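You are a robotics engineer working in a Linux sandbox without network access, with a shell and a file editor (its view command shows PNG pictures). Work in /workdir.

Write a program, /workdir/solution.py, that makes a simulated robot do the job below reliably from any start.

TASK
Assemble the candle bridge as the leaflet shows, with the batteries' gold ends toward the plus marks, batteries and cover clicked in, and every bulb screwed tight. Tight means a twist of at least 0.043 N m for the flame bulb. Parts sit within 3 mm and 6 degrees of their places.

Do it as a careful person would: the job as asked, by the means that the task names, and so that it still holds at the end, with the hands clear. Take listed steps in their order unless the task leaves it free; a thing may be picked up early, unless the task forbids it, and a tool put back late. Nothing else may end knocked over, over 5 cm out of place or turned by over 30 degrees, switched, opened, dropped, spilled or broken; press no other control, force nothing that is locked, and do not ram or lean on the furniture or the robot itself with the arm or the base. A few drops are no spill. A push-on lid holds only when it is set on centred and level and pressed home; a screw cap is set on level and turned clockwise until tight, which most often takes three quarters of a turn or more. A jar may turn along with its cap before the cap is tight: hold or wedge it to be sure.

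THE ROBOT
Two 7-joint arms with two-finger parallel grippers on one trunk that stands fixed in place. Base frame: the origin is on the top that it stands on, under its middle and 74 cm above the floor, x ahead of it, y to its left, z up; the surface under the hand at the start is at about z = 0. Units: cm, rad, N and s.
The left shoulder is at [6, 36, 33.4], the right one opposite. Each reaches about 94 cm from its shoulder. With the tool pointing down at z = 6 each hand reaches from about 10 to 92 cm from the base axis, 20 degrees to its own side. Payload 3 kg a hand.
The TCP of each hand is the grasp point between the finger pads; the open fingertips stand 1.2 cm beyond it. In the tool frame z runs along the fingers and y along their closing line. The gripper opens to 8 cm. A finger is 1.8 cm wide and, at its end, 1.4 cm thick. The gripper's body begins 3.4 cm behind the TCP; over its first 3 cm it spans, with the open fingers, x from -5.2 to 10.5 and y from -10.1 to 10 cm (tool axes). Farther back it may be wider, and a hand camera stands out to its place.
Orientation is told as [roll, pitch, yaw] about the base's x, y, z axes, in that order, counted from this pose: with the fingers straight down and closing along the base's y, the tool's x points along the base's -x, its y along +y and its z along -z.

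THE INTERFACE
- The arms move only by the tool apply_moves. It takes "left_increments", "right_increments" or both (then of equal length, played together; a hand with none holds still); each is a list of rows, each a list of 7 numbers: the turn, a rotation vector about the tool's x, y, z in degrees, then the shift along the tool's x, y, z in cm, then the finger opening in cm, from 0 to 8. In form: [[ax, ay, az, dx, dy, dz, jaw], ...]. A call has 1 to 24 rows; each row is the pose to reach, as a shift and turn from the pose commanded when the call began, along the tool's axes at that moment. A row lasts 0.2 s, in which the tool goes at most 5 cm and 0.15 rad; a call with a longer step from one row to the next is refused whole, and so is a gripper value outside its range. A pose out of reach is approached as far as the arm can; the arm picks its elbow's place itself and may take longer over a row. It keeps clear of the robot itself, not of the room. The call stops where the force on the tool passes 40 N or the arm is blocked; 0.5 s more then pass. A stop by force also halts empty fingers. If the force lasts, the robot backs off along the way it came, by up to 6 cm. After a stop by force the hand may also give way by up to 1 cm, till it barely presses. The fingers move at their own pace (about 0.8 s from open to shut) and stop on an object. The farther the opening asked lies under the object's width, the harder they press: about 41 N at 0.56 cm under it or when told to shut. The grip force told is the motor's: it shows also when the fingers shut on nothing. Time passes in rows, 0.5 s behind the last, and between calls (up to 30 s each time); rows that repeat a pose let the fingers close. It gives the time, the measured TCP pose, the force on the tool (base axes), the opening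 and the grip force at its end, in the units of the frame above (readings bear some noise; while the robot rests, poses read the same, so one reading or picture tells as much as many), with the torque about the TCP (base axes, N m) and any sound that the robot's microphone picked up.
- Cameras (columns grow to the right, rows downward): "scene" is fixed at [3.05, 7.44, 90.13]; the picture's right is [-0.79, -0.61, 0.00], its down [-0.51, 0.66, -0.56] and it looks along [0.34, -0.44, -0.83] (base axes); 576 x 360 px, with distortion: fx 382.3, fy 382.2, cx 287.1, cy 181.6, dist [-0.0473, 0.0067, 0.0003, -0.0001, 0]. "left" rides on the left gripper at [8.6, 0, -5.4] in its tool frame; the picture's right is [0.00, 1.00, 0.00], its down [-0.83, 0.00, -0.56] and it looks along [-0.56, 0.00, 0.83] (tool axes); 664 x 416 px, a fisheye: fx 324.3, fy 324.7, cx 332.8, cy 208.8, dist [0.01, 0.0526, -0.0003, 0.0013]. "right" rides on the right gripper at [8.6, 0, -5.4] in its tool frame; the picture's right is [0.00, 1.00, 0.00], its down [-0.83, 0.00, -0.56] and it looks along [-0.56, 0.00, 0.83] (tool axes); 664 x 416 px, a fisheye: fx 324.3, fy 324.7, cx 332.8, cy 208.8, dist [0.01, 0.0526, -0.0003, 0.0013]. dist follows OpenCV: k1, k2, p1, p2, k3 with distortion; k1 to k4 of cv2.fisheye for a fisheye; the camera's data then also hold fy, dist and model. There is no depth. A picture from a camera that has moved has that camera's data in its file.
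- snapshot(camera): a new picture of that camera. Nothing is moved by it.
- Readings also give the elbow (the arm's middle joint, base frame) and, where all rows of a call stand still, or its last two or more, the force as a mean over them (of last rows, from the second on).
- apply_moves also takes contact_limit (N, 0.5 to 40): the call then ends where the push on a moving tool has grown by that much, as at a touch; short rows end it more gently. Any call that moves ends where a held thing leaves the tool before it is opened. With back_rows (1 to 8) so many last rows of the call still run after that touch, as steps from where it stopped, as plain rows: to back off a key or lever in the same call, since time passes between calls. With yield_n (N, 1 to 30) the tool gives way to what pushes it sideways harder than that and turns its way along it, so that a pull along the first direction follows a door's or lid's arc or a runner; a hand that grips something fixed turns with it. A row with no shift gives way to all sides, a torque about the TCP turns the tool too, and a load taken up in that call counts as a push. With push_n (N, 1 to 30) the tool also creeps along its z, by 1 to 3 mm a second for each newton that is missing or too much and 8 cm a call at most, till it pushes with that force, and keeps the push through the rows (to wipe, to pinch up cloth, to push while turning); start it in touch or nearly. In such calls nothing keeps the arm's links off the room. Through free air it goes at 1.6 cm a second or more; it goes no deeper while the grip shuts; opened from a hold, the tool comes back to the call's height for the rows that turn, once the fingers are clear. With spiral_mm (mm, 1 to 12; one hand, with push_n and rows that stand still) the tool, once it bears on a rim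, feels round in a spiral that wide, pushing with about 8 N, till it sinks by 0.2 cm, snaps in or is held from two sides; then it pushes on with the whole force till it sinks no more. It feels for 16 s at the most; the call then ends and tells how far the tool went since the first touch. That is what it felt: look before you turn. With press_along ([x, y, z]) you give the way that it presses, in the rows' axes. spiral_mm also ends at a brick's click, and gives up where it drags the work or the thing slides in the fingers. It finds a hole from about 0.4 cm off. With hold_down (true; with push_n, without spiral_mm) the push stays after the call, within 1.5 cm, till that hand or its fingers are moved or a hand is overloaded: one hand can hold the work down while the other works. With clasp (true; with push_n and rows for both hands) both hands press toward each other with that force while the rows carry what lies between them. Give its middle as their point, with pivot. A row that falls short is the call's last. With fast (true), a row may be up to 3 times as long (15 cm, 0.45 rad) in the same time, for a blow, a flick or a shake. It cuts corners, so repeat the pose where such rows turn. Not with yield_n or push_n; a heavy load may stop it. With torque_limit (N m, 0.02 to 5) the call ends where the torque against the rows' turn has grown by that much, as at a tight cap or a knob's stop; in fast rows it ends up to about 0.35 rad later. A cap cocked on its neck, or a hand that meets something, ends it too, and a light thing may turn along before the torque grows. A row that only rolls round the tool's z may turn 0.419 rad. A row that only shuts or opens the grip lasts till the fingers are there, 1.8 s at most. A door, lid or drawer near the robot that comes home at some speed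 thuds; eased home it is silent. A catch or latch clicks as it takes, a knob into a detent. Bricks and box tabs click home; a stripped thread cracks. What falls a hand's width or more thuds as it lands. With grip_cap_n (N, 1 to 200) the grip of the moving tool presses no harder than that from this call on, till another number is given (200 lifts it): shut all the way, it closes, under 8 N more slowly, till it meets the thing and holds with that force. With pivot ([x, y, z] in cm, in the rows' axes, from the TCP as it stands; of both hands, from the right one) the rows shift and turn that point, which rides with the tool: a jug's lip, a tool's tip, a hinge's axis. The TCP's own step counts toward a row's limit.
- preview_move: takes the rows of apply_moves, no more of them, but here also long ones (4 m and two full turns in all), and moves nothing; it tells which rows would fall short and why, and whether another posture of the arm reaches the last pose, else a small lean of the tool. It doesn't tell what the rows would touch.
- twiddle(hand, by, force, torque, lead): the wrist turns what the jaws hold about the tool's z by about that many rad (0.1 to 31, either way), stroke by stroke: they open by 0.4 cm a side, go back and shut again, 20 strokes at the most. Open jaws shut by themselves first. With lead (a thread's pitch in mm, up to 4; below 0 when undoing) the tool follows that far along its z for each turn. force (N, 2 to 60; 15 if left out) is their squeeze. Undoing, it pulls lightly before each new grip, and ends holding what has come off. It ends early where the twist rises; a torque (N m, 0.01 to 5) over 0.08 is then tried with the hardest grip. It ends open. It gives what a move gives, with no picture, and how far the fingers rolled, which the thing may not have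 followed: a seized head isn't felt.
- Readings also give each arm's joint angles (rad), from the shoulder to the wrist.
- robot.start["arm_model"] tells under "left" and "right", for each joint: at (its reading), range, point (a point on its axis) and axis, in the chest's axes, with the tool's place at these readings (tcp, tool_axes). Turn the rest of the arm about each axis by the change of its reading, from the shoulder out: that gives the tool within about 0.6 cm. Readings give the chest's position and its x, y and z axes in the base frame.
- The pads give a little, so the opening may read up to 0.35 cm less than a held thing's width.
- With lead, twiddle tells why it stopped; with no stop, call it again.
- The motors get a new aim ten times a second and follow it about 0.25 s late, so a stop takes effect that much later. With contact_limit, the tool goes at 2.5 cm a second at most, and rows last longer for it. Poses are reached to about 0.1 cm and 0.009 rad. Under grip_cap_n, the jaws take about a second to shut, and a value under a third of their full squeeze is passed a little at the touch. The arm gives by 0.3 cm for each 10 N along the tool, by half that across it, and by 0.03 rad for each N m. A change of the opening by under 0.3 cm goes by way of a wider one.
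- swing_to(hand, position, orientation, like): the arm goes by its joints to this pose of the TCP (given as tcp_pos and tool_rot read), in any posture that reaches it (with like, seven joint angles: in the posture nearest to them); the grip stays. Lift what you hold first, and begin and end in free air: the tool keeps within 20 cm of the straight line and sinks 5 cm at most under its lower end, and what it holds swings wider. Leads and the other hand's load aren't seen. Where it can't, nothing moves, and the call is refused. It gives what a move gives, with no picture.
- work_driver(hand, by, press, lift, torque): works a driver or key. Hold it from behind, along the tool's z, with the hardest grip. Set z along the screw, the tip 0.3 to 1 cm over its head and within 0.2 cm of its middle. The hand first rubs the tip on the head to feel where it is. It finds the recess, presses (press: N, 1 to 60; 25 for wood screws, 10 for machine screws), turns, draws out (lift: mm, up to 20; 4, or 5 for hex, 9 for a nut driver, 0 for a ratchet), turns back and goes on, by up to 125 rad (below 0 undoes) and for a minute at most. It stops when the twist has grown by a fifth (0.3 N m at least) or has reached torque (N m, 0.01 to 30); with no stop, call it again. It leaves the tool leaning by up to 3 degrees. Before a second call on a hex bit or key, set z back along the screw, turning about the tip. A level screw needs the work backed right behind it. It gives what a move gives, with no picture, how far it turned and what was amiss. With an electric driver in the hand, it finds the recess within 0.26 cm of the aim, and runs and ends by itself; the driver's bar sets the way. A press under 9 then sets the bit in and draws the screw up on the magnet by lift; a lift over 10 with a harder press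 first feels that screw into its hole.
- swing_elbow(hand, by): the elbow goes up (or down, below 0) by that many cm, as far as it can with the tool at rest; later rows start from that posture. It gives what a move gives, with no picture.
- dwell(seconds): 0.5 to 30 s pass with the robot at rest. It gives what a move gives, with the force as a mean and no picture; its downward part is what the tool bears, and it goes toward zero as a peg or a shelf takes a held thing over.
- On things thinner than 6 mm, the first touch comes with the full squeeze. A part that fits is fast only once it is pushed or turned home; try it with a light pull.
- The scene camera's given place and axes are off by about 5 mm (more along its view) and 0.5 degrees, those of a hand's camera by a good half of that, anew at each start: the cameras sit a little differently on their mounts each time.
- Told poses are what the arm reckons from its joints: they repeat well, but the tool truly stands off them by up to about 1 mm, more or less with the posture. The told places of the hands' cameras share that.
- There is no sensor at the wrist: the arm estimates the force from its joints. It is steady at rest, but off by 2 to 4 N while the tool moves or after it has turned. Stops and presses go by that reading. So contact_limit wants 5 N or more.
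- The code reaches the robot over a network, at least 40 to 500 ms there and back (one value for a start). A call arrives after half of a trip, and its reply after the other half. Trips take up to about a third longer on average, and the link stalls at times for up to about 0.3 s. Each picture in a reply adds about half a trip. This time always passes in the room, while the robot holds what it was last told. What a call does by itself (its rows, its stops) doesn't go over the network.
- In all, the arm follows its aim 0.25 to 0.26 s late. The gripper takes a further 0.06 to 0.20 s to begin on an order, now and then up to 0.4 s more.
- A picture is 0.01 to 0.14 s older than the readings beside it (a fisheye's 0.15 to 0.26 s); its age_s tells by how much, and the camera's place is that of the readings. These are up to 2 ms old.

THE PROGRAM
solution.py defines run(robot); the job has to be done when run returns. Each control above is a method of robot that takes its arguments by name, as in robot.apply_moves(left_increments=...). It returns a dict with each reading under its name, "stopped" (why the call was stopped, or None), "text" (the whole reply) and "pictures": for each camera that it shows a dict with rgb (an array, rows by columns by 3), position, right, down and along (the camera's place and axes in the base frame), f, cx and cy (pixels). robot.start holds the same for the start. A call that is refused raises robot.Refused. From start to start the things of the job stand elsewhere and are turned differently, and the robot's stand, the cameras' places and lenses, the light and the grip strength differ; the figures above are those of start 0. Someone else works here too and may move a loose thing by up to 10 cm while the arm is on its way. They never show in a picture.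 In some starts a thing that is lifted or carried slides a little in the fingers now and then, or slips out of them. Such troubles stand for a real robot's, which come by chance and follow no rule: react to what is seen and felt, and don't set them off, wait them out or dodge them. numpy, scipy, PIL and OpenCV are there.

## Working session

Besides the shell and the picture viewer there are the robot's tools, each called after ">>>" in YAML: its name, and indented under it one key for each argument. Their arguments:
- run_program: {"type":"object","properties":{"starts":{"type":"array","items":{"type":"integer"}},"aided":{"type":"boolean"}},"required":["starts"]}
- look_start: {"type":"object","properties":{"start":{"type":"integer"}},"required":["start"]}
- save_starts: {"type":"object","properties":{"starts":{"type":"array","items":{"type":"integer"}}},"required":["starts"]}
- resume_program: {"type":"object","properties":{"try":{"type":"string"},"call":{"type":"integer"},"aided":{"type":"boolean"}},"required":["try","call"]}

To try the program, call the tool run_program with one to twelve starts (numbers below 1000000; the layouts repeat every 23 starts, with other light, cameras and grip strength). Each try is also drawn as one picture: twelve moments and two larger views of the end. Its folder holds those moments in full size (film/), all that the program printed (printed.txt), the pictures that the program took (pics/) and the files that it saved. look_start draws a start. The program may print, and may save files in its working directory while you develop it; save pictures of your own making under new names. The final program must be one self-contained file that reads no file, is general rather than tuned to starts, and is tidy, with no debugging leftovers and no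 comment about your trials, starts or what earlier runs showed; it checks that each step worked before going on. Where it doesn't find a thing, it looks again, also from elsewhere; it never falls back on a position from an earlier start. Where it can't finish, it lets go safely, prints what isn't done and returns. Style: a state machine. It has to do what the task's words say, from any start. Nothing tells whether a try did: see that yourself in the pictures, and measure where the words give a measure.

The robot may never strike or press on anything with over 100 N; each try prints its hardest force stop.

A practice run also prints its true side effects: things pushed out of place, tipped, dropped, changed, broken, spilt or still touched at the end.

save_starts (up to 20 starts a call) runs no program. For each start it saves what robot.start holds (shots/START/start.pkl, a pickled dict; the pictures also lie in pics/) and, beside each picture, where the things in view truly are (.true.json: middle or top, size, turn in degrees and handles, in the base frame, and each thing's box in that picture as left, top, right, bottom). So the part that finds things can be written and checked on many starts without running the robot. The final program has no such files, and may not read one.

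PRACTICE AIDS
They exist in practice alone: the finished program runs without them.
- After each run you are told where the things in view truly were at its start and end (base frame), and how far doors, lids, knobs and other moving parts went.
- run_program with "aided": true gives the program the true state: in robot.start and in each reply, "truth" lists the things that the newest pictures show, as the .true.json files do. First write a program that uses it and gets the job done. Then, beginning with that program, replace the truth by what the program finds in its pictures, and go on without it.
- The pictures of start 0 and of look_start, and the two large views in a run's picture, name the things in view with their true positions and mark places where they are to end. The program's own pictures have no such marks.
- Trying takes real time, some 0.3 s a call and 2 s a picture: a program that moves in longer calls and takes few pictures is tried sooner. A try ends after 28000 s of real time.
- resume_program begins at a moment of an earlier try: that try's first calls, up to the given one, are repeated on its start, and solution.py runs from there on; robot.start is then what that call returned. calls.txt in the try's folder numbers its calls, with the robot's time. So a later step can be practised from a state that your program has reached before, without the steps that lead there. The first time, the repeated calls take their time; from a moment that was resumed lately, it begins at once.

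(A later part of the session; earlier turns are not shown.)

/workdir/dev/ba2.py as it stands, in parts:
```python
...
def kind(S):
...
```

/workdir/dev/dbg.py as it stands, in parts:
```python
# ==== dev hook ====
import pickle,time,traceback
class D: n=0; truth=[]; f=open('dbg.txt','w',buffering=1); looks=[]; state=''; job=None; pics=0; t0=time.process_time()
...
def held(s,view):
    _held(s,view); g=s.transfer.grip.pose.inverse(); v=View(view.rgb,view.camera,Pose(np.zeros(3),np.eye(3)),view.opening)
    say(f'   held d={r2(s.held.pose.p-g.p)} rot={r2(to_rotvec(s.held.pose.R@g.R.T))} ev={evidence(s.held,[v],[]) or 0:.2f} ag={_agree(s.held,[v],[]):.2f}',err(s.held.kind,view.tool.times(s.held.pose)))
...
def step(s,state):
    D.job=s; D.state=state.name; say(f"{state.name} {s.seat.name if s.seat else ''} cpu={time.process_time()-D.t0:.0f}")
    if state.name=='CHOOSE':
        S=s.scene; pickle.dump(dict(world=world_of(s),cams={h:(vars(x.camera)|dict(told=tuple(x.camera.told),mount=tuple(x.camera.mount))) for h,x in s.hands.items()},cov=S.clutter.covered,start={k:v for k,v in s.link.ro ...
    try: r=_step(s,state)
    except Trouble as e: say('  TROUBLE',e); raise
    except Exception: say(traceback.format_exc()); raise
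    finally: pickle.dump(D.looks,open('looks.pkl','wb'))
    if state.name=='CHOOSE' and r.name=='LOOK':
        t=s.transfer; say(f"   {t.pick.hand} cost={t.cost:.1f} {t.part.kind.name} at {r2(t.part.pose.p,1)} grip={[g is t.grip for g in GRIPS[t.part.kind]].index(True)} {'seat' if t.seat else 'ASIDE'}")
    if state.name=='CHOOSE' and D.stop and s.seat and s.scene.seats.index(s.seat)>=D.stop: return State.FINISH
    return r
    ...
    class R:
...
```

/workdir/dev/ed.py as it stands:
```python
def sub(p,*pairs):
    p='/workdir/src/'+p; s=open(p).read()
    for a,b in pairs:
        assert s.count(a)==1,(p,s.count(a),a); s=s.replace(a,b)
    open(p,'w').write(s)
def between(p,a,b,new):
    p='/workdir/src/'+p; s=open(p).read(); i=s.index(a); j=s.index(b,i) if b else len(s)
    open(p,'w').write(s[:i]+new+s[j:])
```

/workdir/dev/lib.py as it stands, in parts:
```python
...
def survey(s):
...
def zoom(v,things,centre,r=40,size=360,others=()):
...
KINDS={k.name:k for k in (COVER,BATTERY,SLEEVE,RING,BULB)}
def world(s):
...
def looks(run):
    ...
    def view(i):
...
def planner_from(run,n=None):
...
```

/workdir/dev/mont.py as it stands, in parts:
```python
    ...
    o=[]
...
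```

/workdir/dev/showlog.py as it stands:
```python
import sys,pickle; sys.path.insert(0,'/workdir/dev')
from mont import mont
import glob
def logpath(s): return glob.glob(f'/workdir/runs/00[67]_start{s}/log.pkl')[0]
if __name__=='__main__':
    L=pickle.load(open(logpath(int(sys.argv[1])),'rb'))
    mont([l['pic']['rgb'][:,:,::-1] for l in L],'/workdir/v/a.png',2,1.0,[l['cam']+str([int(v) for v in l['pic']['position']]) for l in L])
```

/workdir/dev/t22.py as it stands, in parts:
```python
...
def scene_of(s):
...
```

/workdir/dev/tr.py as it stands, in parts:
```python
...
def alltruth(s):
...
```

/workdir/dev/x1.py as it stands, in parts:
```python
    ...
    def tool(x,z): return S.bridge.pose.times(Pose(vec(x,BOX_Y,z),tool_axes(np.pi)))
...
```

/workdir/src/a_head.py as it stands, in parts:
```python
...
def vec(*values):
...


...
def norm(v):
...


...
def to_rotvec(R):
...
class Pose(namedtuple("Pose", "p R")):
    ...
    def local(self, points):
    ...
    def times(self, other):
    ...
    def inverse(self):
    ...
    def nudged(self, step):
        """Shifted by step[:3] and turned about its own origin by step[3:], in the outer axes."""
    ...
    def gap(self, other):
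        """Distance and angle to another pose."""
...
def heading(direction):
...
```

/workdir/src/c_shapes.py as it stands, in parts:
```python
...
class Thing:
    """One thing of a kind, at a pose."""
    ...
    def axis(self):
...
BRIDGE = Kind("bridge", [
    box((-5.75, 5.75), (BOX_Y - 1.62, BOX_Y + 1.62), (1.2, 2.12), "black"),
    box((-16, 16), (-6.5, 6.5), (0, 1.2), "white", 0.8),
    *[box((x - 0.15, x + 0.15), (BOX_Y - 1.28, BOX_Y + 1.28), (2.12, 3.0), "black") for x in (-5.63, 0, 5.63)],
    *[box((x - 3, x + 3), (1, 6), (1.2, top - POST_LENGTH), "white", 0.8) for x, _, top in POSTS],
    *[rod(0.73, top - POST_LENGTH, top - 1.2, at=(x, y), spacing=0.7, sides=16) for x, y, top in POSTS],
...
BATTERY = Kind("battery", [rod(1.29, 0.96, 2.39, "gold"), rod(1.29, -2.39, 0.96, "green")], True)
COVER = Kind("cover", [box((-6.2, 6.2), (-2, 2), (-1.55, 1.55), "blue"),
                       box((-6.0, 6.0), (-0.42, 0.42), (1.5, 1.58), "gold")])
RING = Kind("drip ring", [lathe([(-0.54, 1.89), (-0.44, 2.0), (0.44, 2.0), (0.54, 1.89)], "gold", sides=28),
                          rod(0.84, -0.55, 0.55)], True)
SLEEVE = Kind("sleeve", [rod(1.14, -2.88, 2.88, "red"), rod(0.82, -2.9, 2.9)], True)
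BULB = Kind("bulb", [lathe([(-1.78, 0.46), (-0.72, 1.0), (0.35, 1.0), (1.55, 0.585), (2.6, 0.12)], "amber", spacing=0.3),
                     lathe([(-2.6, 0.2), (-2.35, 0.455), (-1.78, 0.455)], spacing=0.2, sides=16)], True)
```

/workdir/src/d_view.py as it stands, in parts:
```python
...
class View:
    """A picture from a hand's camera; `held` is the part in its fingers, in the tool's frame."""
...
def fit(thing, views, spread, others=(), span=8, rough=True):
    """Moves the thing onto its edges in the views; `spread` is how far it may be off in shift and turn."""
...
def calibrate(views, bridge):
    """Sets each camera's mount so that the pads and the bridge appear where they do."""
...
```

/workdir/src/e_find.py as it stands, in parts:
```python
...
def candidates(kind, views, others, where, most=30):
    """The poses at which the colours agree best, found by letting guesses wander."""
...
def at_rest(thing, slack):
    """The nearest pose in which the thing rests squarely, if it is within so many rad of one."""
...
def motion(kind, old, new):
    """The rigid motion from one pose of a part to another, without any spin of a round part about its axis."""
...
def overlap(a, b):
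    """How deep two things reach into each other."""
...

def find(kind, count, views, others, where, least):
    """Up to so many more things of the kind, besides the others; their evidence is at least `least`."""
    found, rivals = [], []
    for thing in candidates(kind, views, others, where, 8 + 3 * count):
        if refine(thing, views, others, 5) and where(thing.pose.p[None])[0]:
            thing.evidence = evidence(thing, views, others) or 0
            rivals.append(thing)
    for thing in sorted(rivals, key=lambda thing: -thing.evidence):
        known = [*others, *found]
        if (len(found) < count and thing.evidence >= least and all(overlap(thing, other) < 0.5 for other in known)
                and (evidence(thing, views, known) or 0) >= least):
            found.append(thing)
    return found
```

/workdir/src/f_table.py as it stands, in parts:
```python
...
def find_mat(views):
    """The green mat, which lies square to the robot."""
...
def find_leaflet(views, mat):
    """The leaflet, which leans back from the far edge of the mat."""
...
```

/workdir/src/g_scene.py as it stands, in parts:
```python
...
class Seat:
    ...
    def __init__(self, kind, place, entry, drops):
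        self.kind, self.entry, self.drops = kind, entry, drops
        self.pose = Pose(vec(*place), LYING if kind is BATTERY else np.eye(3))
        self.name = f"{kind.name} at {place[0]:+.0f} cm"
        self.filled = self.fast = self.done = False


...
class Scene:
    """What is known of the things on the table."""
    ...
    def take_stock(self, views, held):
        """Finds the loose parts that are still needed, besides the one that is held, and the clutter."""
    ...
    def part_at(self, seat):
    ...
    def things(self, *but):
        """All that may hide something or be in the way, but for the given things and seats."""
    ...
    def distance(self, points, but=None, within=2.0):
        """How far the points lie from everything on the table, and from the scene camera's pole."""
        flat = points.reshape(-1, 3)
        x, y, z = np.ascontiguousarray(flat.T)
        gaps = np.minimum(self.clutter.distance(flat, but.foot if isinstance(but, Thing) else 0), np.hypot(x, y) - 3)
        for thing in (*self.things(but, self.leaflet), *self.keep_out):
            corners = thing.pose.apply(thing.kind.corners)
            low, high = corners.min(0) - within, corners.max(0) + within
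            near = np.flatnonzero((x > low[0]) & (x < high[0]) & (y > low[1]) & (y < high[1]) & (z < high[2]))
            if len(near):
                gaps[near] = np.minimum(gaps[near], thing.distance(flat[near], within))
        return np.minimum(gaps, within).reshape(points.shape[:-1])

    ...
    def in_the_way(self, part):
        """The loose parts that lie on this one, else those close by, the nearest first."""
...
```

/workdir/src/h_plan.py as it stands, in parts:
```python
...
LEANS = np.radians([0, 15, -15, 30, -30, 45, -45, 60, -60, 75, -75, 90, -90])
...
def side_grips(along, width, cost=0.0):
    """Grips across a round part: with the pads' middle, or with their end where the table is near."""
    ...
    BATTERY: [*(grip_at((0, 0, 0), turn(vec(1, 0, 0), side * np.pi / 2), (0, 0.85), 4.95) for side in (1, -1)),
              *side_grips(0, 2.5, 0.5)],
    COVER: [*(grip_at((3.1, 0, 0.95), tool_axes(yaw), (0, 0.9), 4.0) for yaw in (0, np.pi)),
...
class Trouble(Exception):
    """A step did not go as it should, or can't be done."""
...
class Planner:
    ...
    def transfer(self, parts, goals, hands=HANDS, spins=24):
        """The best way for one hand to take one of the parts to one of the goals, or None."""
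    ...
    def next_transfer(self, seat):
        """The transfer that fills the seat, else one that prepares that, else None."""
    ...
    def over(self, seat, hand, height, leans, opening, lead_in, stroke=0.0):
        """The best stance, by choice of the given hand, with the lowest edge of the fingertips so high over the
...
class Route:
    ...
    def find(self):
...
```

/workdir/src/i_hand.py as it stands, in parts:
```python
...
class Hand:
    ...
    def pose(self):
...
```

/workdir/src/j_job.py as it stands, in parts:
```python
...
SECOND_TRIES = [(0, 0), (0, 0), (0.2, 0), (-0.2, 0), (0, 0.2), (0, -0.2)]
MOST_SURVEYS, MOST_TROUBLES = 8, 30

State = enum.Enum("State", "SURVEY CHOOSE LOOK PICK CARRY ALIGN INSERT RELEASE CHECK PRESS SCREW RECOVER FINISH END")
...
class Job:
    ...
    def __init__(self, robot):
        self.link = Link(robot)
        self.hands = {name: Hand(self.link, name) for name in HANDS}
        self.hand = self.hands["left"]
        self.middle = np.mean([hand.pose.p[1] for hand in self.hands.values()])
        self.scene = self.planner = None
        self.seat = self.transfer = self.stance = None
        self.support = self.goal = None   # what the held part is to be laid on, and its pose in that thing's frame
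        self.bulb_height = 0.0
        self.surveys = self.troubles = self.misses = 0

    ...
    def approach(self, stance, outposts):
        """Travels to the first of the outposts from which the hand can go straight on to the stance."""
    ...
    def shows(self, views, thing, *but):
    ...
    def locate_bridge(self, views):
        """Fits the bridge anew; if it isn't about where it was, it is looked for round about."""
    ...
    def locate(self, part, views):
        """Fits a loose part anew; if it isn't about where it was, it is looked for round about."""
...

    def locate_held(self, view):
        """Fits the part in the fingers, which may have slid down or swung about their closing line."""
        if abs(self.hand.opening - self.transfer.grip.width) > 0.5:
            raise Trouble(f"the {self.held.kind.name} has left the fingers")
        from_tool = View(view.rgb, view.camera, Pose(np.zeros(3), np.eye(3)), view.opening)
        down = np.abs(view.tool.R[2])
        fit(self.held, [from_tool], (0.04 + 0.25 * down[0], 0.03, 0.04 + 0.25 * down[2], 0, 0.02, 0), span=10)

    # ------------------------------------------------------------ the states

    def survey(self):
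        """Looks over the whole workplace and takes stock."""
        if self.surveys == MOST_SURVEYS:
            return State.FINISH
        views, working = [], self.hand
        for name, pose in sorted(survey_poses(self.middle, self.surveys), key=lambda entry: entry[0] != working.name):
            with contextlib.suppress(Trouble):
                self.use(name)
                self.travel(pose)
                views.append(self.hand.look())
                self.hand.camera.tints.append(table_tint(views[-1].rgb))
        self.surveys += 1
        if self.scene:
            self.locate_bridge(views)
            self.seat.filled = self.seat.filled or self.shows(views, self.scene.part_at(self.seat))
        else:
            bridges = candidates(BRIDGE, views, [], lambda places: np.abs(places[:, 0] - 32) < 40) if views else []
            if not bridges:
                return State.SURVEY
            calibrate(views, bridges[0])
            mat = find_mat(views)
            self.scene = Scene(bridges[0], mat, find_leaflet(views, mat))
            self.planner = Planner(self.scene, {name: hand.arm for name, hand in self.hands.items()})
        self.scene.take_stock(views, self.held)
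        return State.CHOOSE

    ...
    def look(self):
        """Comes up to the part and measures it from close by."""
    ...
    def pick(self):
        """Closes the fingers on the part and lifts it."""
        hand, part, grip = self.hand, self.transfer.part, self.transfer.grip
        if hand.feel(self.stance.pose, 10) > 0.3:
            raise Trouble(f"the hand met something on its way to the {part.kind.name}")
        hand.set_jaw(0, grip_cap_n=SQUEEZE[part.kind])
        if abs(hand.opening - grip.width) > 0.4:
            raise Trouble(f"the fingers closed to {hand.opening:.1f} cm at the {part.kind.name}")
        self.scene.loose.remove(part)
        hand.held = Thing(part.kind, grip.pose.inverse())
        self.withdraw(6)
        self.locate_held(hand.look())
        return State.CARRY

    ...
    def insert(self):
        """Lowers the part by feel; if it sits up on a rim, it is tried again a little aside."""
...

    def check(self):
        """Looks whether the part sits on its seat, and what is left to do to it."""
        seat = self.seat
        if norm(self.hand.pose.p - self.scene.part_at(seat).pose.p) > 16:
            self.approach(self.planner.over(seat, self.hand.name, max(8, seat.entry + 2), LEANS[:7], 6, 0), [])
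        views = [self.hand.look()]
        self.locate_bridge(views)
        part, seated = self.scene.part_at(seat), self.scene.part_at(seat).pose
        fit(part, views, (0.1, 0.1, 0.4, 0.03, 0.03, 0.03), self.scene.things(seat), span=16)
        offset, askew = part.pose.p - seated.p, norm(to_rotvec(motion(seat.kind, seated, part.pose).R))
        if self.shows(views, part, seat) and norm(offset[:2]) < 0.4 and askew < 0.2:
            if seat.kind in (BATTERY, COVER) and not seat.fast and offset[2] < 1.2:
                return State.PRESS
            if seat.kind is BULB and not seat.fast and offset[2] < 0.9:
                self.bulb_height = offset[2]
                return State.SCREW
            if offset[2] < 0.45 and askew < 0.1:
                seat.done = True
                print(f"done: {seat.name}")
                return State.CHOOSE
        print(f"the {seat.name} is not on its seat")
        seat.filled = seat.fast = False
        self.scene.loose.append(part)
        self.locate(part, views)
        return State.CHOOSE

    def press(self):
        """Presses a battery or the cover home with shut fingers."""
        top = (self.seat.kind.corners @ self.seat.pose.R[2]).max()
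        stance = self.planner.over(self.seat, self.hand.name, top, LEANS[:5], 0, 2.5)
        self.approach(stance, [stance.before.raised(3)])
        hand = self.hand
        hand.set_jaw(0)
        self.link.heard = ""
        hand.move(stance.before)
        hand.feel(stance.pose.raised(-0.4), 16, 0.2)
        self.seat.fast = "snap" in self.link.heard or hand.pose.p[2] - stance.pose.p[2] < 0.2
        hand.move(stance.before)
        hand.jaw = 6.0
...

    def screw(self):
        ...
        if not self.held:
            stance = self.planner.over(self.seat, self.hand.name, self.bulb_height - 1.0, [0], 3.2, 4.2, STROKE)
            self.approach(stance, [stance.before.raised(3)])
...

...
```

```bash
cd /workdir/dev; export OMP_NUM_THREADS=1 OPENBLAS_NUM_THREADS=1; python3 - <<'EOF'
from ed import *
between('j_job.py','    def locate_held(self','    # ------------------------------------------------------------ the states','''    def locate_held(self, view):
        """Fits the part in the fingers, where it may have slid down or swung a little."""
        held = self.held
        if abs(self.hand.opening - self.transfer.grip.width) > 0.5:
            raise Trouble(f"the {held.kind.name} has left the fingers")
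        part = Thing(held.kind, view.tool.times(self.grasp))
        fit(part, [View(view.rgb, view.camera, view.tool, view.opening)], (0.04, 0.04, 0.3, 0.02, 0.02, 0), span=10)
        held.pose = view.tool.inverse().times(part.pose)
        if held.pose.gap(self.grasp)[0] > 0.2:
            self.grasp = held.pose

    def height_on_seat(self, part, views):
        """How high the views show the part over its seat; None unless it is squarely there."""
        seated = part.pose = self.scene.part_at(self.seat).pose
        fit(part, views, (0.1, 0.1, 0.4, 0.03, 0.03, 0.03), self.scene.things(self.seat), span=16)
        offset, askew = part.pose.p - seated.p, norm(to_rotvec(motion(part.kind, seated, part.pose).R))
        if self.shows(views, part, self.seat) and norm(offset[:2]) < 0.4 and askew < (0.1 if self.seat.fast else 0.2):
            return offset[2]

''')
between('j_job.py','    def check(self','    def press(self','''    def check(self):
        """Looks whether the part sits on its seat, if need be from two places, and what is left to do to it."""
        seat, part, views = self.seat, self.scene.part_at(self.seat), []
        for lift in (2, 7):
            if views or norm(self.hand.pose.p - part.pose.p) > 16:
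                self.approach(self.planner.over(seat, self.hand.name, max(seat.entry, 6) + lift, LEANS[:7], 6, 0), [])
            views.append(self.hand.look())
            self.locate_bridge(views)
            self.height = self.height_on_seat(part, views)
            if self.height is not None and self.height < (0.45 if seat.fast else 1.2):
                if not seat.fast:
                    return State.SCREW if seat.kind is BULB else State.PRESS
                seat.done = True
                print(f"done: {seat.name}")
                return State.CHOOSE
        print(f"the {seat.name} is not on its seat")
        seat.empty()
        self.scene.loose.append(part)
        self.locate(part, views)
        return State.CHOOSE

''')
sub('j_job.py',
('self.bulb_height - 1.0','self.height - 1.0'),
('        self.bulb_height = 0.0\n','''        self.grasp = None                 # the held part's pose in the tool's frame, as gripped or after a slide
        self.height = None                # of the part over its seat, as last seen
'''),
('''        hand.held = Thing(part.kind, grip.pose.inverse())
''','''        error = hand.pose.inverse().times(self.stance.pose)
        self.grasp = grip.pose.inverse().nudged(np.hstack([error.p, to_rotvec(error.R)]) * (1, 0, 1, 0, 1, 0))
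        hand.held = Thing(part.kind, self.grasp)
'''),
('''        if self.surveys == MOST_SURVEYS:
            return State.FINISH
''','''        if self.idle_surveys == MOST_SURVEYS:
            return State.FINISH
'''),
('        self.surveys += 1\n','        self.surveys += 1\n        self.idle_surveys += 1\n'),
('                seat.done = True\n','                seat.done, self.idle_surveys = True, 0\n'),
('self.surveys = self.troubles = self.misses = 0','self.surveys = self.idle_surveys = self.troubles = self.misses = 0'),
('MOST_SURVEYS, MOST_TROUBLES = 8, 30','MOST_SURVEYS, MOST_TROUBLES = 5, 30   # surveys for one seat, troubles in all'),
)
sub('g_scene.py',('''        self.filled = self.fast = self.done = False
''','''        self.empty()

    def empty(self):
        """Rings and sleeves are fast once they are on; the other parts have to be pressed or turned home."""
        self.filled, self.fast, self.done = False, self.kind in (RING, SLEEVE), False
'''))
s=open('dbg.py').read()
s=s.replace("g=s.transfer.grip.pose.inverse(); v=View","g=s.transfer.grip.pose.inverse(); v=View").replace("cpu={time.process_time()-D.t0:.0f}","cpu={time.process_time()-D.t0:.0f}/{resource.getrusage(0).ru_maxrss>>10}").replace("import pickle,time,traceback","import pickle,time,traceback,resource")
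open('dbg.py','w').write(s)
EOF
(python3 t22.py 0 1 2 3 4 5 6 7 8 9 10 11 > /tmp/o1 2>&1 &  python3 t22.py 12 13 14 15 16 17 18 19 20 21 22 > /tmp/o2 2>&1; wait); cat /tmp/o1 /tmp/o2
```

```text
0 42s 13s [21  8  4  2  0  0  1]  |bat r r2.6(15/15) |cov r3.3(0/0 z5.3) |dri r3.8(0/0P) r r2.7(14/15) r r |sle r2.8(30/30) r2.4(30/30) r2.7(30/60) r3.3(30/60) r3.6(15/75) |bul r3.5(0/0P) r r2.7(30/30) r r
1 20s 9s [21 10  3  1  0  1]  |bat r r |cov r5.8(0/0 z5.2p) |dri l r l l l2.7(30/30) |sle l l l r l2.7(30/59) |bul l l l l r3.1(14/15p)
2 19s 6s [18 11  4  1  1  0  0  1]  |bat r l |cov r5.5(0/0 z5.3p) |dri l l r l l3.0(14/14p) |sle r l r l3.0(30/59) r3.1(15/75) |bul r l l l r2.5(30/29)
3 21s 8s [20 15  1]  |bat r l |cov r5.8(17/0 z5.3~) |dri r l r r l5.1(14/15~p) |sle l l l r l2.6(30/59) |bul l r l l2.6(14/15) l2.8(0/0)
4 30s 6s [22 17  3  1  0  1]  |bat r3.9(45/0~) [bat r6.8(45/45p)] r |cov r4.7(0/0 z5.3) |dri l l l2.1(15/15) [sle l2.3(29/29)] [dri l8.3(45/45~)] l [sle l1.9(29/29)] l2.4(15/15) |sle l l l l r |bul l l l r2.7(0/0p) l2.5(14/15)
5 37s 14s [21  6  2  0  2  2  1]  |bat r3.9(0/0P) r5.4(15/0P) |cov NONE |dri l r l r r4.1(30/30~) |sle l r l r r3.4(30/30) |bul l r r2.4(14/15) r r5.2(59/59)
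6 49s 25s [13  8  7  3  3  2  2]  |bat r4.9(15/0P) l3.9(15/0) |cov [cov r4.1(0/0 z3.5p)] l4.4(0/0 z5.2) |dri r2.9(14/14) l l2.3(14/14) l l5.1(0/0p) |sle r2.4(14/14) l l r l3.2(30/29) |bul r3.6(14/14) l l2.8(15/14) l r2.7(14/14)
7 34s 10s [18 12  2  4  1  1]  |bat r r |cov r5.1(0/0 z5.2) |dri r l r l r |sle r r l l [sle r1.9(10/0)] l2.9(30/59) |bul r l l l r3.1(0/0p)
8 33s 9s [14 19  2  1  2]  |bat r3.9(0/0P) l4.8(0/0) |cov [cov r4.1(0/0 z3.5p)] l4.0(0/0 z5.2) |dri l2.2(14/15) l l l l2.8(15/15) |sle l l l l r2.8(30/59) |bul l3.1(15/15) l r2.8(29/30) r r2.4(15/15)
9 11s 2s [24 12]  |bat r r2.4(30/0) |cov l4.1(0/0 z5.3) |dri l r l r l |sle l r l r l2.5(44/45) |bul l r l r l
10 14s 6s [10 18  3  2  2  0  1]  |bat r r5.5(15/0~) |cov r5.0(0/0 z5.3) |dri l l r l l2.5(15/15p) |sle l l l r l |bul l l l l l2.6(14/15)
11 20s 4s [19 15  4  1  0  0  1]  |bat r [bat r4.7(17/15p)] l |cov r2.7(0/0 z5.3) |dri r l r l2.2(14/14p) [sle l0.5(0/0)] l |sle l r l r l2.2(30/29) |bul r l l r5.1(51/45) r5.0(60/59)
12 45s 21s [15 10  3  3  3  1  1]  |bat r3.3(15/0P) r5.5(15/0P) |cov r5.7(0/0 z5.2P) |dri l r l r3.2(30/30) r3.8(15/15) |sle l l l l r |bul l r2.6(30/30) r3.0(29/30) r4.6(44/45) r5.1(59/59)
13 22s 4s [21 14  3  2  1  0  1]  |bat l [bat l2.2(0/0)] l |cov [cov r4.2(17/0 z3.5~)] r2.8(0/0 z5.3) |dri r l r2.2(0/0) l3.7(14/15~) [sle r1.7(1/15)] r |sle l l r l2.7(29/30) r2.9(30/60) |bul l l r l r2.6(29/30)
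14 20s 3s [19 12  2  1]  |bat l4.1(0/15) NONE |cov l4.1(0/0 z5.2) |dri l l l l l4.0(14/15p) |sle l r r l2.5(30/59) r3.1(30/59) |bul l l r l r
15 28s 6s [19 12  5  0  1  0  1]  |bat l r |cov r6.6(0/0 z5.3~p) |dri r r l2.7(14/14p) l2.5(30/29) l5.4(15/14~p) |sle l l l l [sle r4.6(30/30)] r5.4(30/59) |bul l r r l r
16 58s 11s [26  8  4  2]  |bat l r3.2(13/30) |cov r5.0(0/0 z5.3P) |dri r2.3(29/29) l r4.0(29/29) r3.5(29/29) [sle l0.3(14/14)] r3.1(30/29) |sle r l r2.3(29/29) r [sle r4.0(14/14p)] r2.2(29/29) |bul r3.1(29/29) l r3.5(30/29) r3.0(30/29) r3.8(29/29)
17 26s 4s [19 14  2  2  1]  |bat r [bul r0.4(0/0)] NONE |cov [cov r3.6(30/29 z2.3)] l5.5(17/0 z5.3~) |dri r r l l l |sle l l l r r2.6(28/59) |bul r r l r l2.8(0/0)
18 40s 22s [22  7  4  1  3  0  1]  |bat r r4.0(0/0P) |cov r4.1(0/0 z5.2P) |dri r r2.1(14/15) r2.5(15/15p) r4.0(15/15) [sle l0.0(0/0)] r |sle r r r r r2.9(45/45) |bul r r2.6(14/15) r r r2.2(15/15)
19 17s 4s [22 14  1  1]  |bat r r |cov r3.9(0/0 z5.3p) |dri r l l2.7(14/15p) l3.8(14/15~) [sle r0.6(15/14)] r |sle l l r l l3.0(44/45) |bul r l l l l
20 34s 18s [19 11  2  4  2]  |bat r l2.9(0/30) |cov r3.9(0/0 z5.3p) |dri l r r l [sle l3.7(14/14p)] l5.2(0/0p) |sle r l r r l |bul l l r2.6(0/0) r3.0(0/0p) r3.4(0/0p)
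21 19s 5s [19 14  6  0  1]  |bat r [bat r2.7(17/15)] l |cov l3.8(0/0 z5.2) |dri r l r l [dri l10.8(45/45~P)] l |sle r l r l2.5(29/30) l2.6(30/59) |bul r l r l l
22 32s 21s [18  9  5  6]  |bat r2.4(15/0P) [bat r4.3(0/0p)] r2.8(0/0P) |cov r5.2(0/0 z5.4P) |dri l r l l l |sle l r l l l |bul r r l r3.9(0/0p) r4.7(44/45)
```

```bash
cd /workdir/dev; export OMP_NUM_THREADS=1 OPENBLAS_NUM_THREADS=1; python3 t23.py 14:1 17:1 5:2; python3 - <<'EOF'
__name__='x'; exec(open('/workdir/dev/t22.py').read())
for s in (14,17,5):
    S,Pl=scene_of(s); print(s,'bridge',S.bridge.pose.p.round(1),np.degrees(heading(S.bridge.pose.R[:,0])).round(0),'mat',S.mat.pose.p.round(1))
    for p in S.loose:
        if p.kind is BATTERY: print('  ',p.pose.p.round(1),p.axis.round(2),[(o.kind.name,o.pose.p.round(1).tolist()) for o in S.in_the_way(p)])
EOF
```

```text
14:1 battery at +3 cm radii [52, 33]
      0 2 4 ['left', 'right'] 0 0.23 ['battery'] [-0. -4.  1.]
      19 2 4 ['left', 'right'] 0 0.23 ['battery'] [-0. -4.  1.]
      ok: {'left': [0, 1, 19, 20, 21, 22], 'right': [0, 1, 18, 19, 20, 21, 22]}
   part [10.  -0.7  1.3] [ 1.  -0.2  0. ] [61, 49] 8
      16 5 10 ['left', 'right'] 15 1.34 ['bridge'] [11.  0. -4.]
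      14 3 6 ['left', 'right'] 30 1.18 ['leaflet'] [-5.  1. -5.]
      ok: {'left': [14, 16, 17], 'right': [14, 16, 17]}
   part [-19.9 -33.8   1.3] [ 0.8 -0.6  0. ] [79, 13] 8
      13 3 3 [] 30 1.39 z0.6 [1. 2. 1.]
      15 0 0 [] 17 -0.05 z7.7 [-5.  0. -4.]
      ok: {'left': [], 'right': []}
17:1 battery at +3 cm radii [63, 29]
      17 1 2 ['left', 'right'] 30 0.29 ['bulb'] [-1. 10. -6.]
      0 2 4 ['left', 'right'] 0 0.23 ['battery'] [-0. -4.  1.]
      ok: {'left': [0, 1, 17, 18, 19, 20, 21, 22], 'right': [0, 1, 16, 17, 18, 19, 20, 21, 22]}
   part [ 15.1 -37.    1.8] [-0.4 -0.9 -0.2] [102, 50] 8
      12 0 0 [] 55 -0.20 z2.7 [ 0. -3.  1.]
      14 0 0 [] 41 -0.20 z2.6 [ 0. -3.  1.]
      ok: {'left': [], 'right': []}
5:2 cover at +0 cm radii [77, 19]
      0 0 0 [] 0 -0.15 z9.7 [  2. -10.  -5.]
      14 0 0 [] 0 -0.15 z9.7 [  2. -10.  -5.]
      ok: {'left': [], 'right': []}
   part [ -7.5 -32.4   1.5] [-0.  0.  1.] [109, 42] 8
      0 2 2 ['right'] 0 2.00 z4.0 [-1.  2. -1.]
      1 2 2 ['right'] 0 2.00 z4.0 [-1.  2. -1.]
      ok: {'left': [], 'right': [0, 1, 2, 3, 4, 5, 6, 7, 8, 10, 11, 14, 15, 16, 17, 18, 19, 20, 21, 22, 23, 24, 25, 26, 27, 28, 29, 30, 31, 32, 34, 35, 36, 37, 39, 42, 43, 44, 45]}
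14 bridge [31.8 -8.8 -0. ] -93.0 mat [38.1 -8.5  0. ]
   [48.1 -9.3  1.3] [ 0.98 -0.17  0.  ] [('sleeve', [42.9, -15.6, 2.9]), ('drip ring', [43.1, 0.5, 0.6])]
   [ 18.1 -42.2   1.3] [ 0.8 -0.6  0. ] []
17 bridge [ 35.6 -19.    0.1] -86.0 mat [ 37.8 -18.5   0. ]
   [ 35.6 -50.5   1.3] [-0.61 -0.79  0.  ] [('bulb', [35.3, -59.2, 2.6])]
   [ 52.8 -55.6   1.8] [-0.44 -0.88 -0.15] [('bulb', [54.9, -48.3, 3.5])]
5 bridge [ 28.6 -39.2  -0.1] -90.0 mat [ 37.8 -38.5   0. ]
   [ 60.2 -74.9   1.3] [-0.93  0.36  0.  ] []
   [ 48.1 -33.6   1.3] [0.71 0.7  0.  ] [('bulb', [42.6, -30.4, 2.6]), ('bulb', [44.6, -39.8, 2.6]), ('drip ring', [49.6, -25.3, 0.6])]
```

```bash
cd /workdir/dev; python3 - <<'EOF'
import cv2,numpy as np,glob
ims=[cv2.resize(cv2.imread(glob.glob(f'/workdir/shots/{s}/pics/*scene.png')[0]),None,fx=1.3,fy=1.3) for s in (14,17,5,22)]
cv2.imwrite('/workdir/v/a.png',np.vstack([np.hstack(ims[:2]),np.hstack(ims[2:])]))
EOF
```

```text
(no output)
```

View /workdir/v/a.png

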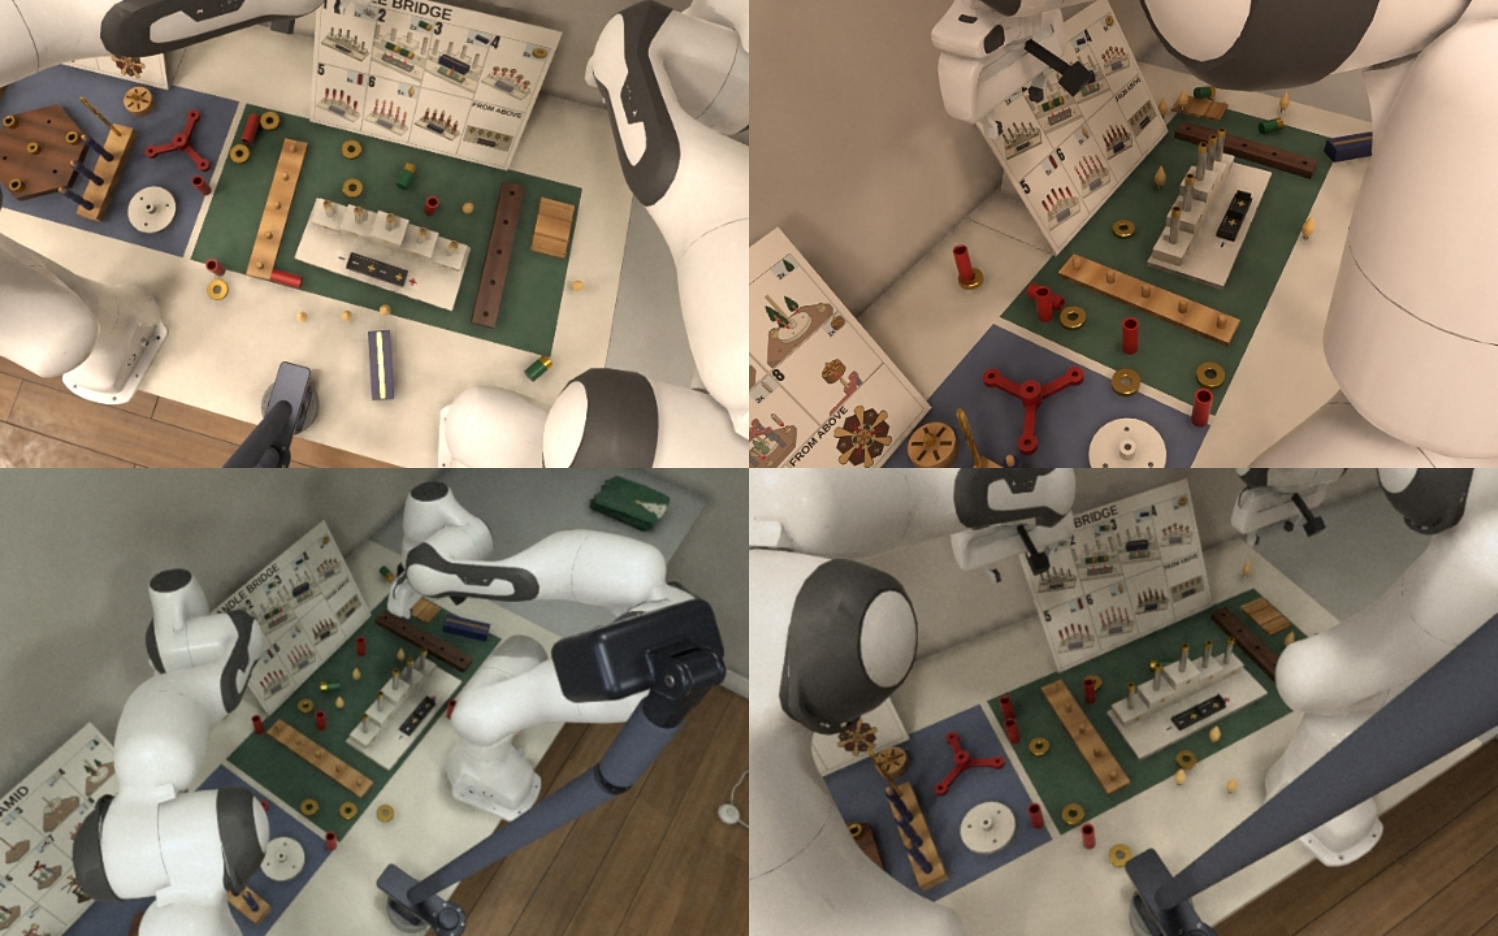

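```bash
cd /workdir/dev; export OMP_NUM_THREADS=1 OPENBLAS_NUM_THREADS=1; python3 - <<'EOF'
from ed import *
sub('g_scene.py',('''        gaps = np.minimum(self.clutter.distance(flat, but.foot if isinstance(but, Thing) else 0), np.hypot(x, y) - 3)
''','''        level = Thing(but.kind, at_rest(but, 0.4) or but.pose).foot if isinstance(but, Thing) else 0
        gaps = np.minimum(self.clutter.distance(flat, level), np.hypot(x, y) - 3)
'''))
sub('h_plan.py',('''              *side_grips(0, 2.5, 0.5)],''','''              *side_grips(0, 2.5, 0.5), *side_grips(1.6, 2.5, 2.0)[3:], *side_grips(-1.6, 2.5, 2.0)[3:]],'''))
EOF
N=3 python3 t22.py 14 17; python3 t23.py 14:1 17:1
```

```text
14 9s 3s [2 4 1 1]  |bat l4.1(0/15) [bat r6.1(15/15p)] r3.3(0/0) |cov l4.1(0/0 z5.2)
17 8s 4s [2 3 0 2 0 0 0 0 1]  |bat r r3.5(8/0) |cov [cov r3.6(30/29 z2.3)] l2.7(0/0 z5.3)
14:1 battery at +3 cm radii [52, 33]
      26 1 1 ['right'] 52 0.30 ['cover'] [  2. -10.  -3.]
      0 2 4 ['left', 'right'] 0 0.23 ['battery'] [-0. -4.  1.]
      ok: {'left': [0, 1, 46, 47, 48, 49, 50], 'right': [0, 1, 18, 26, 46, 47, 48, 49, 50]}
   part [10.  -0.7  1.3] [ 1.  -0.2  0. ] [61, 49] 8
      30 5 10 ['left', 'right'] 15 1.47 ['leaflet'] [-5.  0. -4.]
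      42 3 6 ['left', 'right'] 30 1.39 z0.6 [-1.  2.  1.]
      ok: {'left': [14, 16, 17, 30, 32, 42, 44, 45], 'right': [14, 16, 17, 30, 32, 42, 44, 45]}
17:1 battery at +3 cm radii [63, 29]
      32 1 2 ['left', 'right'] 30 0.43 ['bridge'] [-1. -2.  1.]
      26 1 1 ['right'] 52 0.36 ['bridge'] [ 0. 10. -3.]
      ok: {'left': [0, 1, 17, 18, 31, 32, 46, 47, 48, 49, 50], 'right': [0, 1, 16, 17, 18, 26, 27, 28, 29, 30, 31, 32, 41, 42, 43, 46, 47, 48, 49, 50]}
```

```bash
cd /workdir/dev; export OMP_NUM_THREADS=1 OPENBLAS_NUM_THREADS=1; free -m; cat > t38.py <<'EOF'
from lib import *
import resource
rss=lambda:resource.getrusage(0).ru_maxrss>>10
print('start',rss())
for run in sys.argv[1:]:
    L,view=looks(run); V=[view(i) for i in range(8)]
    for v in V: v.camera.mount=v.camera.told
    t0=time.process_time(); b=candidates(BRIDGE,V,[],lambda p:np.abs(p[:,0]-32)<40); calibrate(V,b[0]); mat=find_mat(V); S=Scene(b[0],mat,find_leaflet(V,mat)); print('cal',rss(),time.process_time()-t0)
    S.take_stock(V,None); print('stock',rss(),time.process_time()-t0,[(k.name,sum(p.kind is k for p in S.loose)) for k in KINDS.values()],min(p.evidence for p in S.loose))
    _,Pl=planner_from(run,60); Pl.scene=S; Pl.next_transfer(S.seats[0]); Pl.next_transfer(S.seats[2]); print('plan',rss())
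EOF
python3 t38.py 026_start1 026_start9; cat t19.py
```

```text
               total        used        free      shared  buff/cache   available
Mem:            3984         307        3483          13         418        3677
Swap:              0           0           0
start 89
cal 231 2.998377573
stock 250 11.278905426 [('cover', 1), ('battery', 2), ('sleeve', 5), ('drip ring', 5), ('bulb', 5)] 0.3409249417071625
plan 251
cal 313 2.836388628
stock 313 11.637876233 [('cover', 1), ('battery', 2), ('sleeve', 5), ('drip ring', 5), ('bulb', 5)] 0.41391316708286124
plan 313
exec(open('/workdir/dev/lib.py').read())
NAME={'battery':BATTERY,'battery cover':COVER,'drip ring':RING,'candle sleeve':SLEEVE,'flame bulb':BULB}
for s in map(int,sys.argv[1:]):
    V,cams,b=survey(s); T=alltruth(s); t=time.time(); m=find_mat(V); l=find_leaflet(V,m); t1=time.time()-t
    where=lambda p:np.all((m.pose.local(p)[:,:2]>(-46,-54))&(m.pose.local(p)[:,:2]<(36,45)),1); P=[]; out=''
    for kind,n in ((COVER,1),(SLEEVE,5),(BATTERY,2),(BULB,5),(RING,5)):
        F=find(kind,n+1,V,[b,l,*P],where,.05); P+=F[:n]
        d=lambda c:min([norm(c.pose.p-t['centre']) for t in T if NAME.get(t['name']) is kind]+[99])
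        out+=' | '+' '.join('%d%s'%(100*c.evidence,'' if n<3 or d(c)<.45 else '(%.1f)'%d(c)) for c in F[:n] if n<3 or d(c)>=.45 or c is F[min(n,len(F))-1])+' >'+''.join('%d'%(100*c.evidence) for c in F[n:])+' MISS'*(len(F)<n)
    t2=time.time()-t; C=Clutter(); C.update(V,[b,l,*P]); print(s,'%.0f %.0f %.0f'%(t1,t2,time.time()-t),m.pose.local(l.pose.p)[1].round(1),out)
    pickle.dump((tuple(m.pose),tuple(l.pose),[(p.kind.name,tuple(p.pose)) for p in P],C.covered),open(f'dev/world{s}.pkl','wb'))
```

```bash
cd /workdir; export OMP_NUM_THREADS=1 OPENBLAS_NUM_THREADS=1; (python3 dev/t19.py 0 1 2 3 4 5 6 7 8 9 10 11 > /tmp/o1 2>&1 &  python3 dev/t19.py 12 13 14 15 16 17 18 19 20 21 22 > /tmp/o2 2>&1; wait); cat /tmp/o1 /tmp/o2
```

```text
0 1 11 11 -4.2  | 38 > | 59 >21 | 58 44 >9 | 49 >22 | 65 >
1 1 10 11 0.0  | 31 > | 42 >20 | 57 46 >8 | 57 >9 | 69 >27
2 1 10 10 -0.0  | 38 > | 50(0.5) >28 | 55 54 >9 | 49 >17 | 68 >54
3 1 10 10 -4.0  | 43 > | 55 >22 | 60 55 >11 | 52 >18 | 60 >57
4 1 10 11 0.2  | 51 > | 48 >34 | 58 50 >7 | 53 >22 | 60 >
5 1 11 11 -0.2  | 50 > | 76 >25 | 64 59 >7 | 21 >7 | 60 >16
6 1 10 10 -1.1  | 38 > | 62 >32 | 55 53 >10 | 51 >19 | 52 >24
7 1 10 11 0.0  | 46 > | 50 >25 | 65 58 >7 | 53 >13 | 66 >32
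8 1 10 11 0.7  | 40 > | 48 >31 | 57 36 >7 | 44 >30 | 42 >
9 1 11 12 -0.1  | 43 > | 65 >35 | 49 46 >10 | 54 >12 | 60 >33
10 1 11 11 0.0  | 35 > | 54 >25 | 49 44 >10 | 54 >18 | 62 >32
11 1 10 11 0.1  | 50 > | 67 >64 | 49 46 >9 | 51(1.0) > | 30 >19
12 1 11 11 0.6  | 34 > | 71 >26 | 63 58 >8 | 52 >25 | 64 >
13 1 10 11 1.4  | 41 > | 66 >27 | 62 58 >8 | 58 >20 | 38 >
14 1 11 11 0.7  | 48 >5 | 67 >33 | 57 50 >7 | 53 >19 | 55 >49
15 1 10 11 0.0  | 38 > | 72 >31 | 60 53 >8 | 46 >13 | 65(0.6) 53 >46
16 1 10 11 -2.9  | 62 > | 62 >33 | 57 46 >9 | 55 >22 | 29 >9
17 1 11 11 0.2  | 41 > | 55 >32 | 57 43 >16 | 54 >19 | 61(1.1) 45 >24
18 1 11 11 -1.2  | 38 > | 60 >21 | 68 54 >11 | 50 >15 | 57 >
19 1 11 11 -0.0  | 31 > | 53 >33 | 59 56 >10 | 60 > | 68 >49
20 1 10 11 2.3  | 39 > | 35 >24 | 55 51 >7 | 46 > | 55 >43
21 1 11 11 1.8  | 38 > | 62 >28 | 53 45 >10 | 47 >14 | 54 >35
22 1 10 11 -1.6  | 42 > | 57 >28 | 53 49 >7 | 50 > | 69 >61
```

```bash
cd /workdir; export OMP_NUM_THREADS=1 OPENBLAS_NUM_THREADS=1; cat > dev/t39.py <<'EOF'
exec(open('/workdir/dev/lib.py').read())
ims=[]
for a in sys.argv[1:]:
    s,kn,i=a.split(':'); s=int(s); kind={'r':RING,'s':SLEEVE,'b':BULB}[kn]
    V,cams,b=survey(s); T=alltruth(s); m,l,P,cov=world(s); O=[p for p in P if p.kind is not kind and (kind is RING or p.kind in (COVER,) )]
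    where=lambda p:np.all((m.pose.local(p)[:,:2]>(-46,-54))&(m.pose.local(p)[:,:2]<(36,45)),1)
    F=find(kind,6,V,[b,l,*O],where,.05); c=F[min(int(i),len(F)-1)]
    print(a,m.pose.local(c.pose.p).round(1),c.axis.round(1),[round(f.evidence,2) for f in F],round(min(norm(f.pose.p-c.pose.p) for f in F if f is not c),1))
    v=min((v for v in V if v.shows(c.pose.p[None])[0]),key=lambda v:norm(v.pose.p-c.pose.p)); ims.append(zoom(v,[c],c.pose.p,30,300))
while len(ims)%5: ims.append(ims[0]*0)
cv2.imwrite('/workdir/v/a.png',np.vstack([np.hstack(ims[i:i+5]) for i in range(0,len(ims),5)]))
EOF
python3 dev/t39.py 2:r:5 3:r:5 22:r:5 14:r:5 19:r:5 20:r:5 15:r:5 11:s:5 5:b:4 17:r:4
```

```text
2:r:5 [23.1 33.6  1.5] [0.  0.2 1. ] [np.float64(0.82), np.float64(0.72), np.float64(0.72), np.float64(0.7), np.float64(0.68), np.float64(0.55)] 1.2
3:r:5 [-26.9   2.9   1.2] [0. 0. 1.] [np.float64(0.8), np.float64(0.78), np.float64(0.77), np.float64(0.75), np.float64(0.61), np.float64(0.57)] 0.8
22:r:5 [-25.6  28.5   1.2] [ 0. -0.  1.] [np.float64(0.84), np.float64(0.76), np.float64(0.76), np.float64(0.72), np.float64(0.7), np.float64(0.61)] 0.8
14:r:5 [ 6.2 32.4  1.6] [-0. -0.  1.] [np.float64(0.88), np.float64(0.83), np.float64(0.72), np.float64(0.63), np.float64(0.56), np.float64(0.5)] 1.5
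19:r:5 [-13.7  29.4   2.2] [-0.1  0.2  1. ] [np.float64(0.87), np.float64(0.84), np.float64(0.79), np.float64(0.74), np.float64(0.68), np.float64(0.49)] 2.2
20:r:5 [-16.1  14.9   1.3] [ 0. -0.  1.] [np.float64(0.87), np.float64(0.84), np.float64(0.81), np.float64(0.66), np.float64(0.56), np.float64(0.44)] 1.0
15:r:5 [-11.7  35.5   1.3] [ 0. -0.  1.] [np.float64(0.87), np.float64(0.71), np.float64(0.65), np.float64(0.63), np.float64(0.53), np.float64(0.47)] 1.0
11:s:5 [23.4 28.8  2.9] [-0.  0.  1.] [np.float64(0.87), np.float64(0.84), np.float64(0.71), np.float64(0.71), np.float64(0.68), np.float64(0.64)] 11.5
5:b:4 [-34.2 -10.9   2.6] [-0. -0.  1.] [np.float64(0.77), np.float64(0.71), np.float64(0.67), np.float64(0.54), np.float64(0.22), np.float64(0.08)] 27.4
17:r:4 [-4.5 37.3  0.6] [0. 0. 1.] [np.float64(0.82), np.float64(0.82), np.float64(0.64), np.float64(0.61), np.float64(0.45), np.float64(0.24)] 1.7
```

View /workdir/v/a.png

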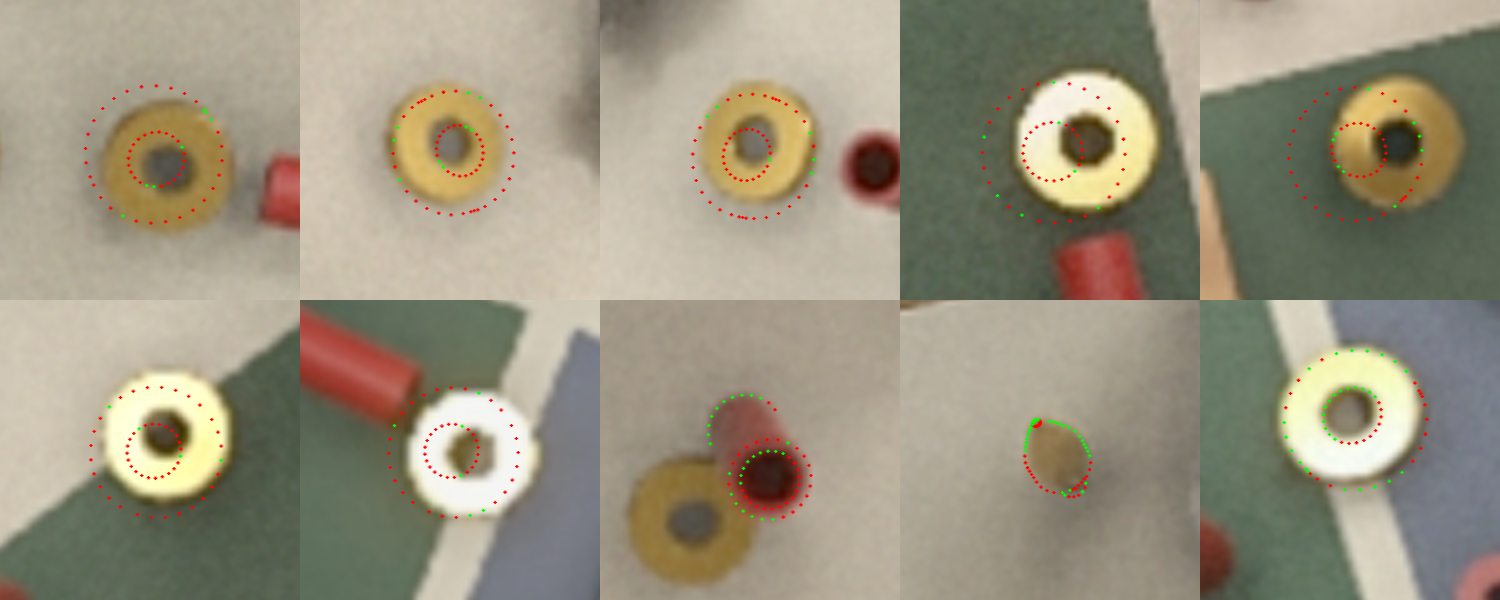

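```bash
cd /workdir; export OMP_NUM_THREADS=1 OPENBLAS_NUM_THREADS=1; python3 - <<'EOF'
import sys; sys.path.insert(0,'dev')
from ed import *
sub('e_find.py',('''def find(kind, count''','''def rules_out(known, thing):
    """Whether a thing can't be there besides a known one: it is the same one again, or reaches into it."""
    again = known.kind is thing.kind and norm((known.pose.p - thing.pose.p)[:2]) < 1.5 * thing.kind.corners[:, 1].max()
    return again or overlap(thing, known) > 0.5


def find(kind, count'''),
('all(overlap(thing, other) < 0.5 for other in known)','not any(rules_out(other, thing) for other in known)'))
EOF
python3 - <<'EOF'
exec(open('/workdir/dev/lib.py').read())
import collections
for s in range(23):
    T=alltruth(s); U=collections.defaultdict(list)
    for t in T:
        if all(norm(vec(*t['centre'])-u)>.3 for u in U[t['name']]): U[t['name']].append(vec(*t['centre']))
    print(s,[len(U[k]) for k in ('battery','battery cover','drip ring','candle sleeve','flame bulb')],end='; ')
    if s==11: m=world(11)[0]; keep=[m.pose.local(u).round(1).tolist() for u in U['candle sleeve']],[m.pose.local(p.pose.p).round(1).tolist() for p in world(11)[2] if p.kind is SLEEVE]
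print(); print(*keep,sep='\n')
EOF
```

```text
0 [0, 0, 5, 5, 5]; 1 [1, 0, 5, 5, 5]; 2 [2, 1, 5, 5, 5]; 3 [0, 0, 5, 5, 5]; 4 [0, 0, 5, 5, 5]; 5 [1, 0, 5, 5, 5]; 6 [0, 0, 5, 5, 5]; 7 [0, 0, 5, 5, 5]; 8 [0, 0, 5, 5, 5]; 9 [0, 0, 5, 5, 5]; 10 [2, 0, 5, 5, 5]; 11 [1, 0, 5, 5, 5]; 12 [2, 0, 5, 5, 5]; 13 [1, 0, 5, 5, 5]; 14 [0, 0, 5, 5, 5]; 15 [0, 0, 5, 5, 5]; 16 [0, 0, 5, 5, 5]; 17 [0, 0, 5, 5, 5]; 18 [0, 0, 5, 5, 5]; 19 [0, 0, 5, 5, 5]; 20 [0, 0, 5, 5, 5]; 21 [0, 0, 5, 5, 5]; 22 [0, 0, 5, 5, 5]; 
[[-12.9, 37.7, 2.9], [-3.3, 37.7, 2.9], [23.5, 28.9, 2.9], [16.8, 39.1, 2.9], [12.1, 29.8, 2.9]]
[[12.0, 29.8, 2.9], [16.7, 39.0, 2.9], [-3.5, 37.7, 2.9], [-3.5, 37.6, 2.9], [-13.0, 37.7, 2.9]]
```

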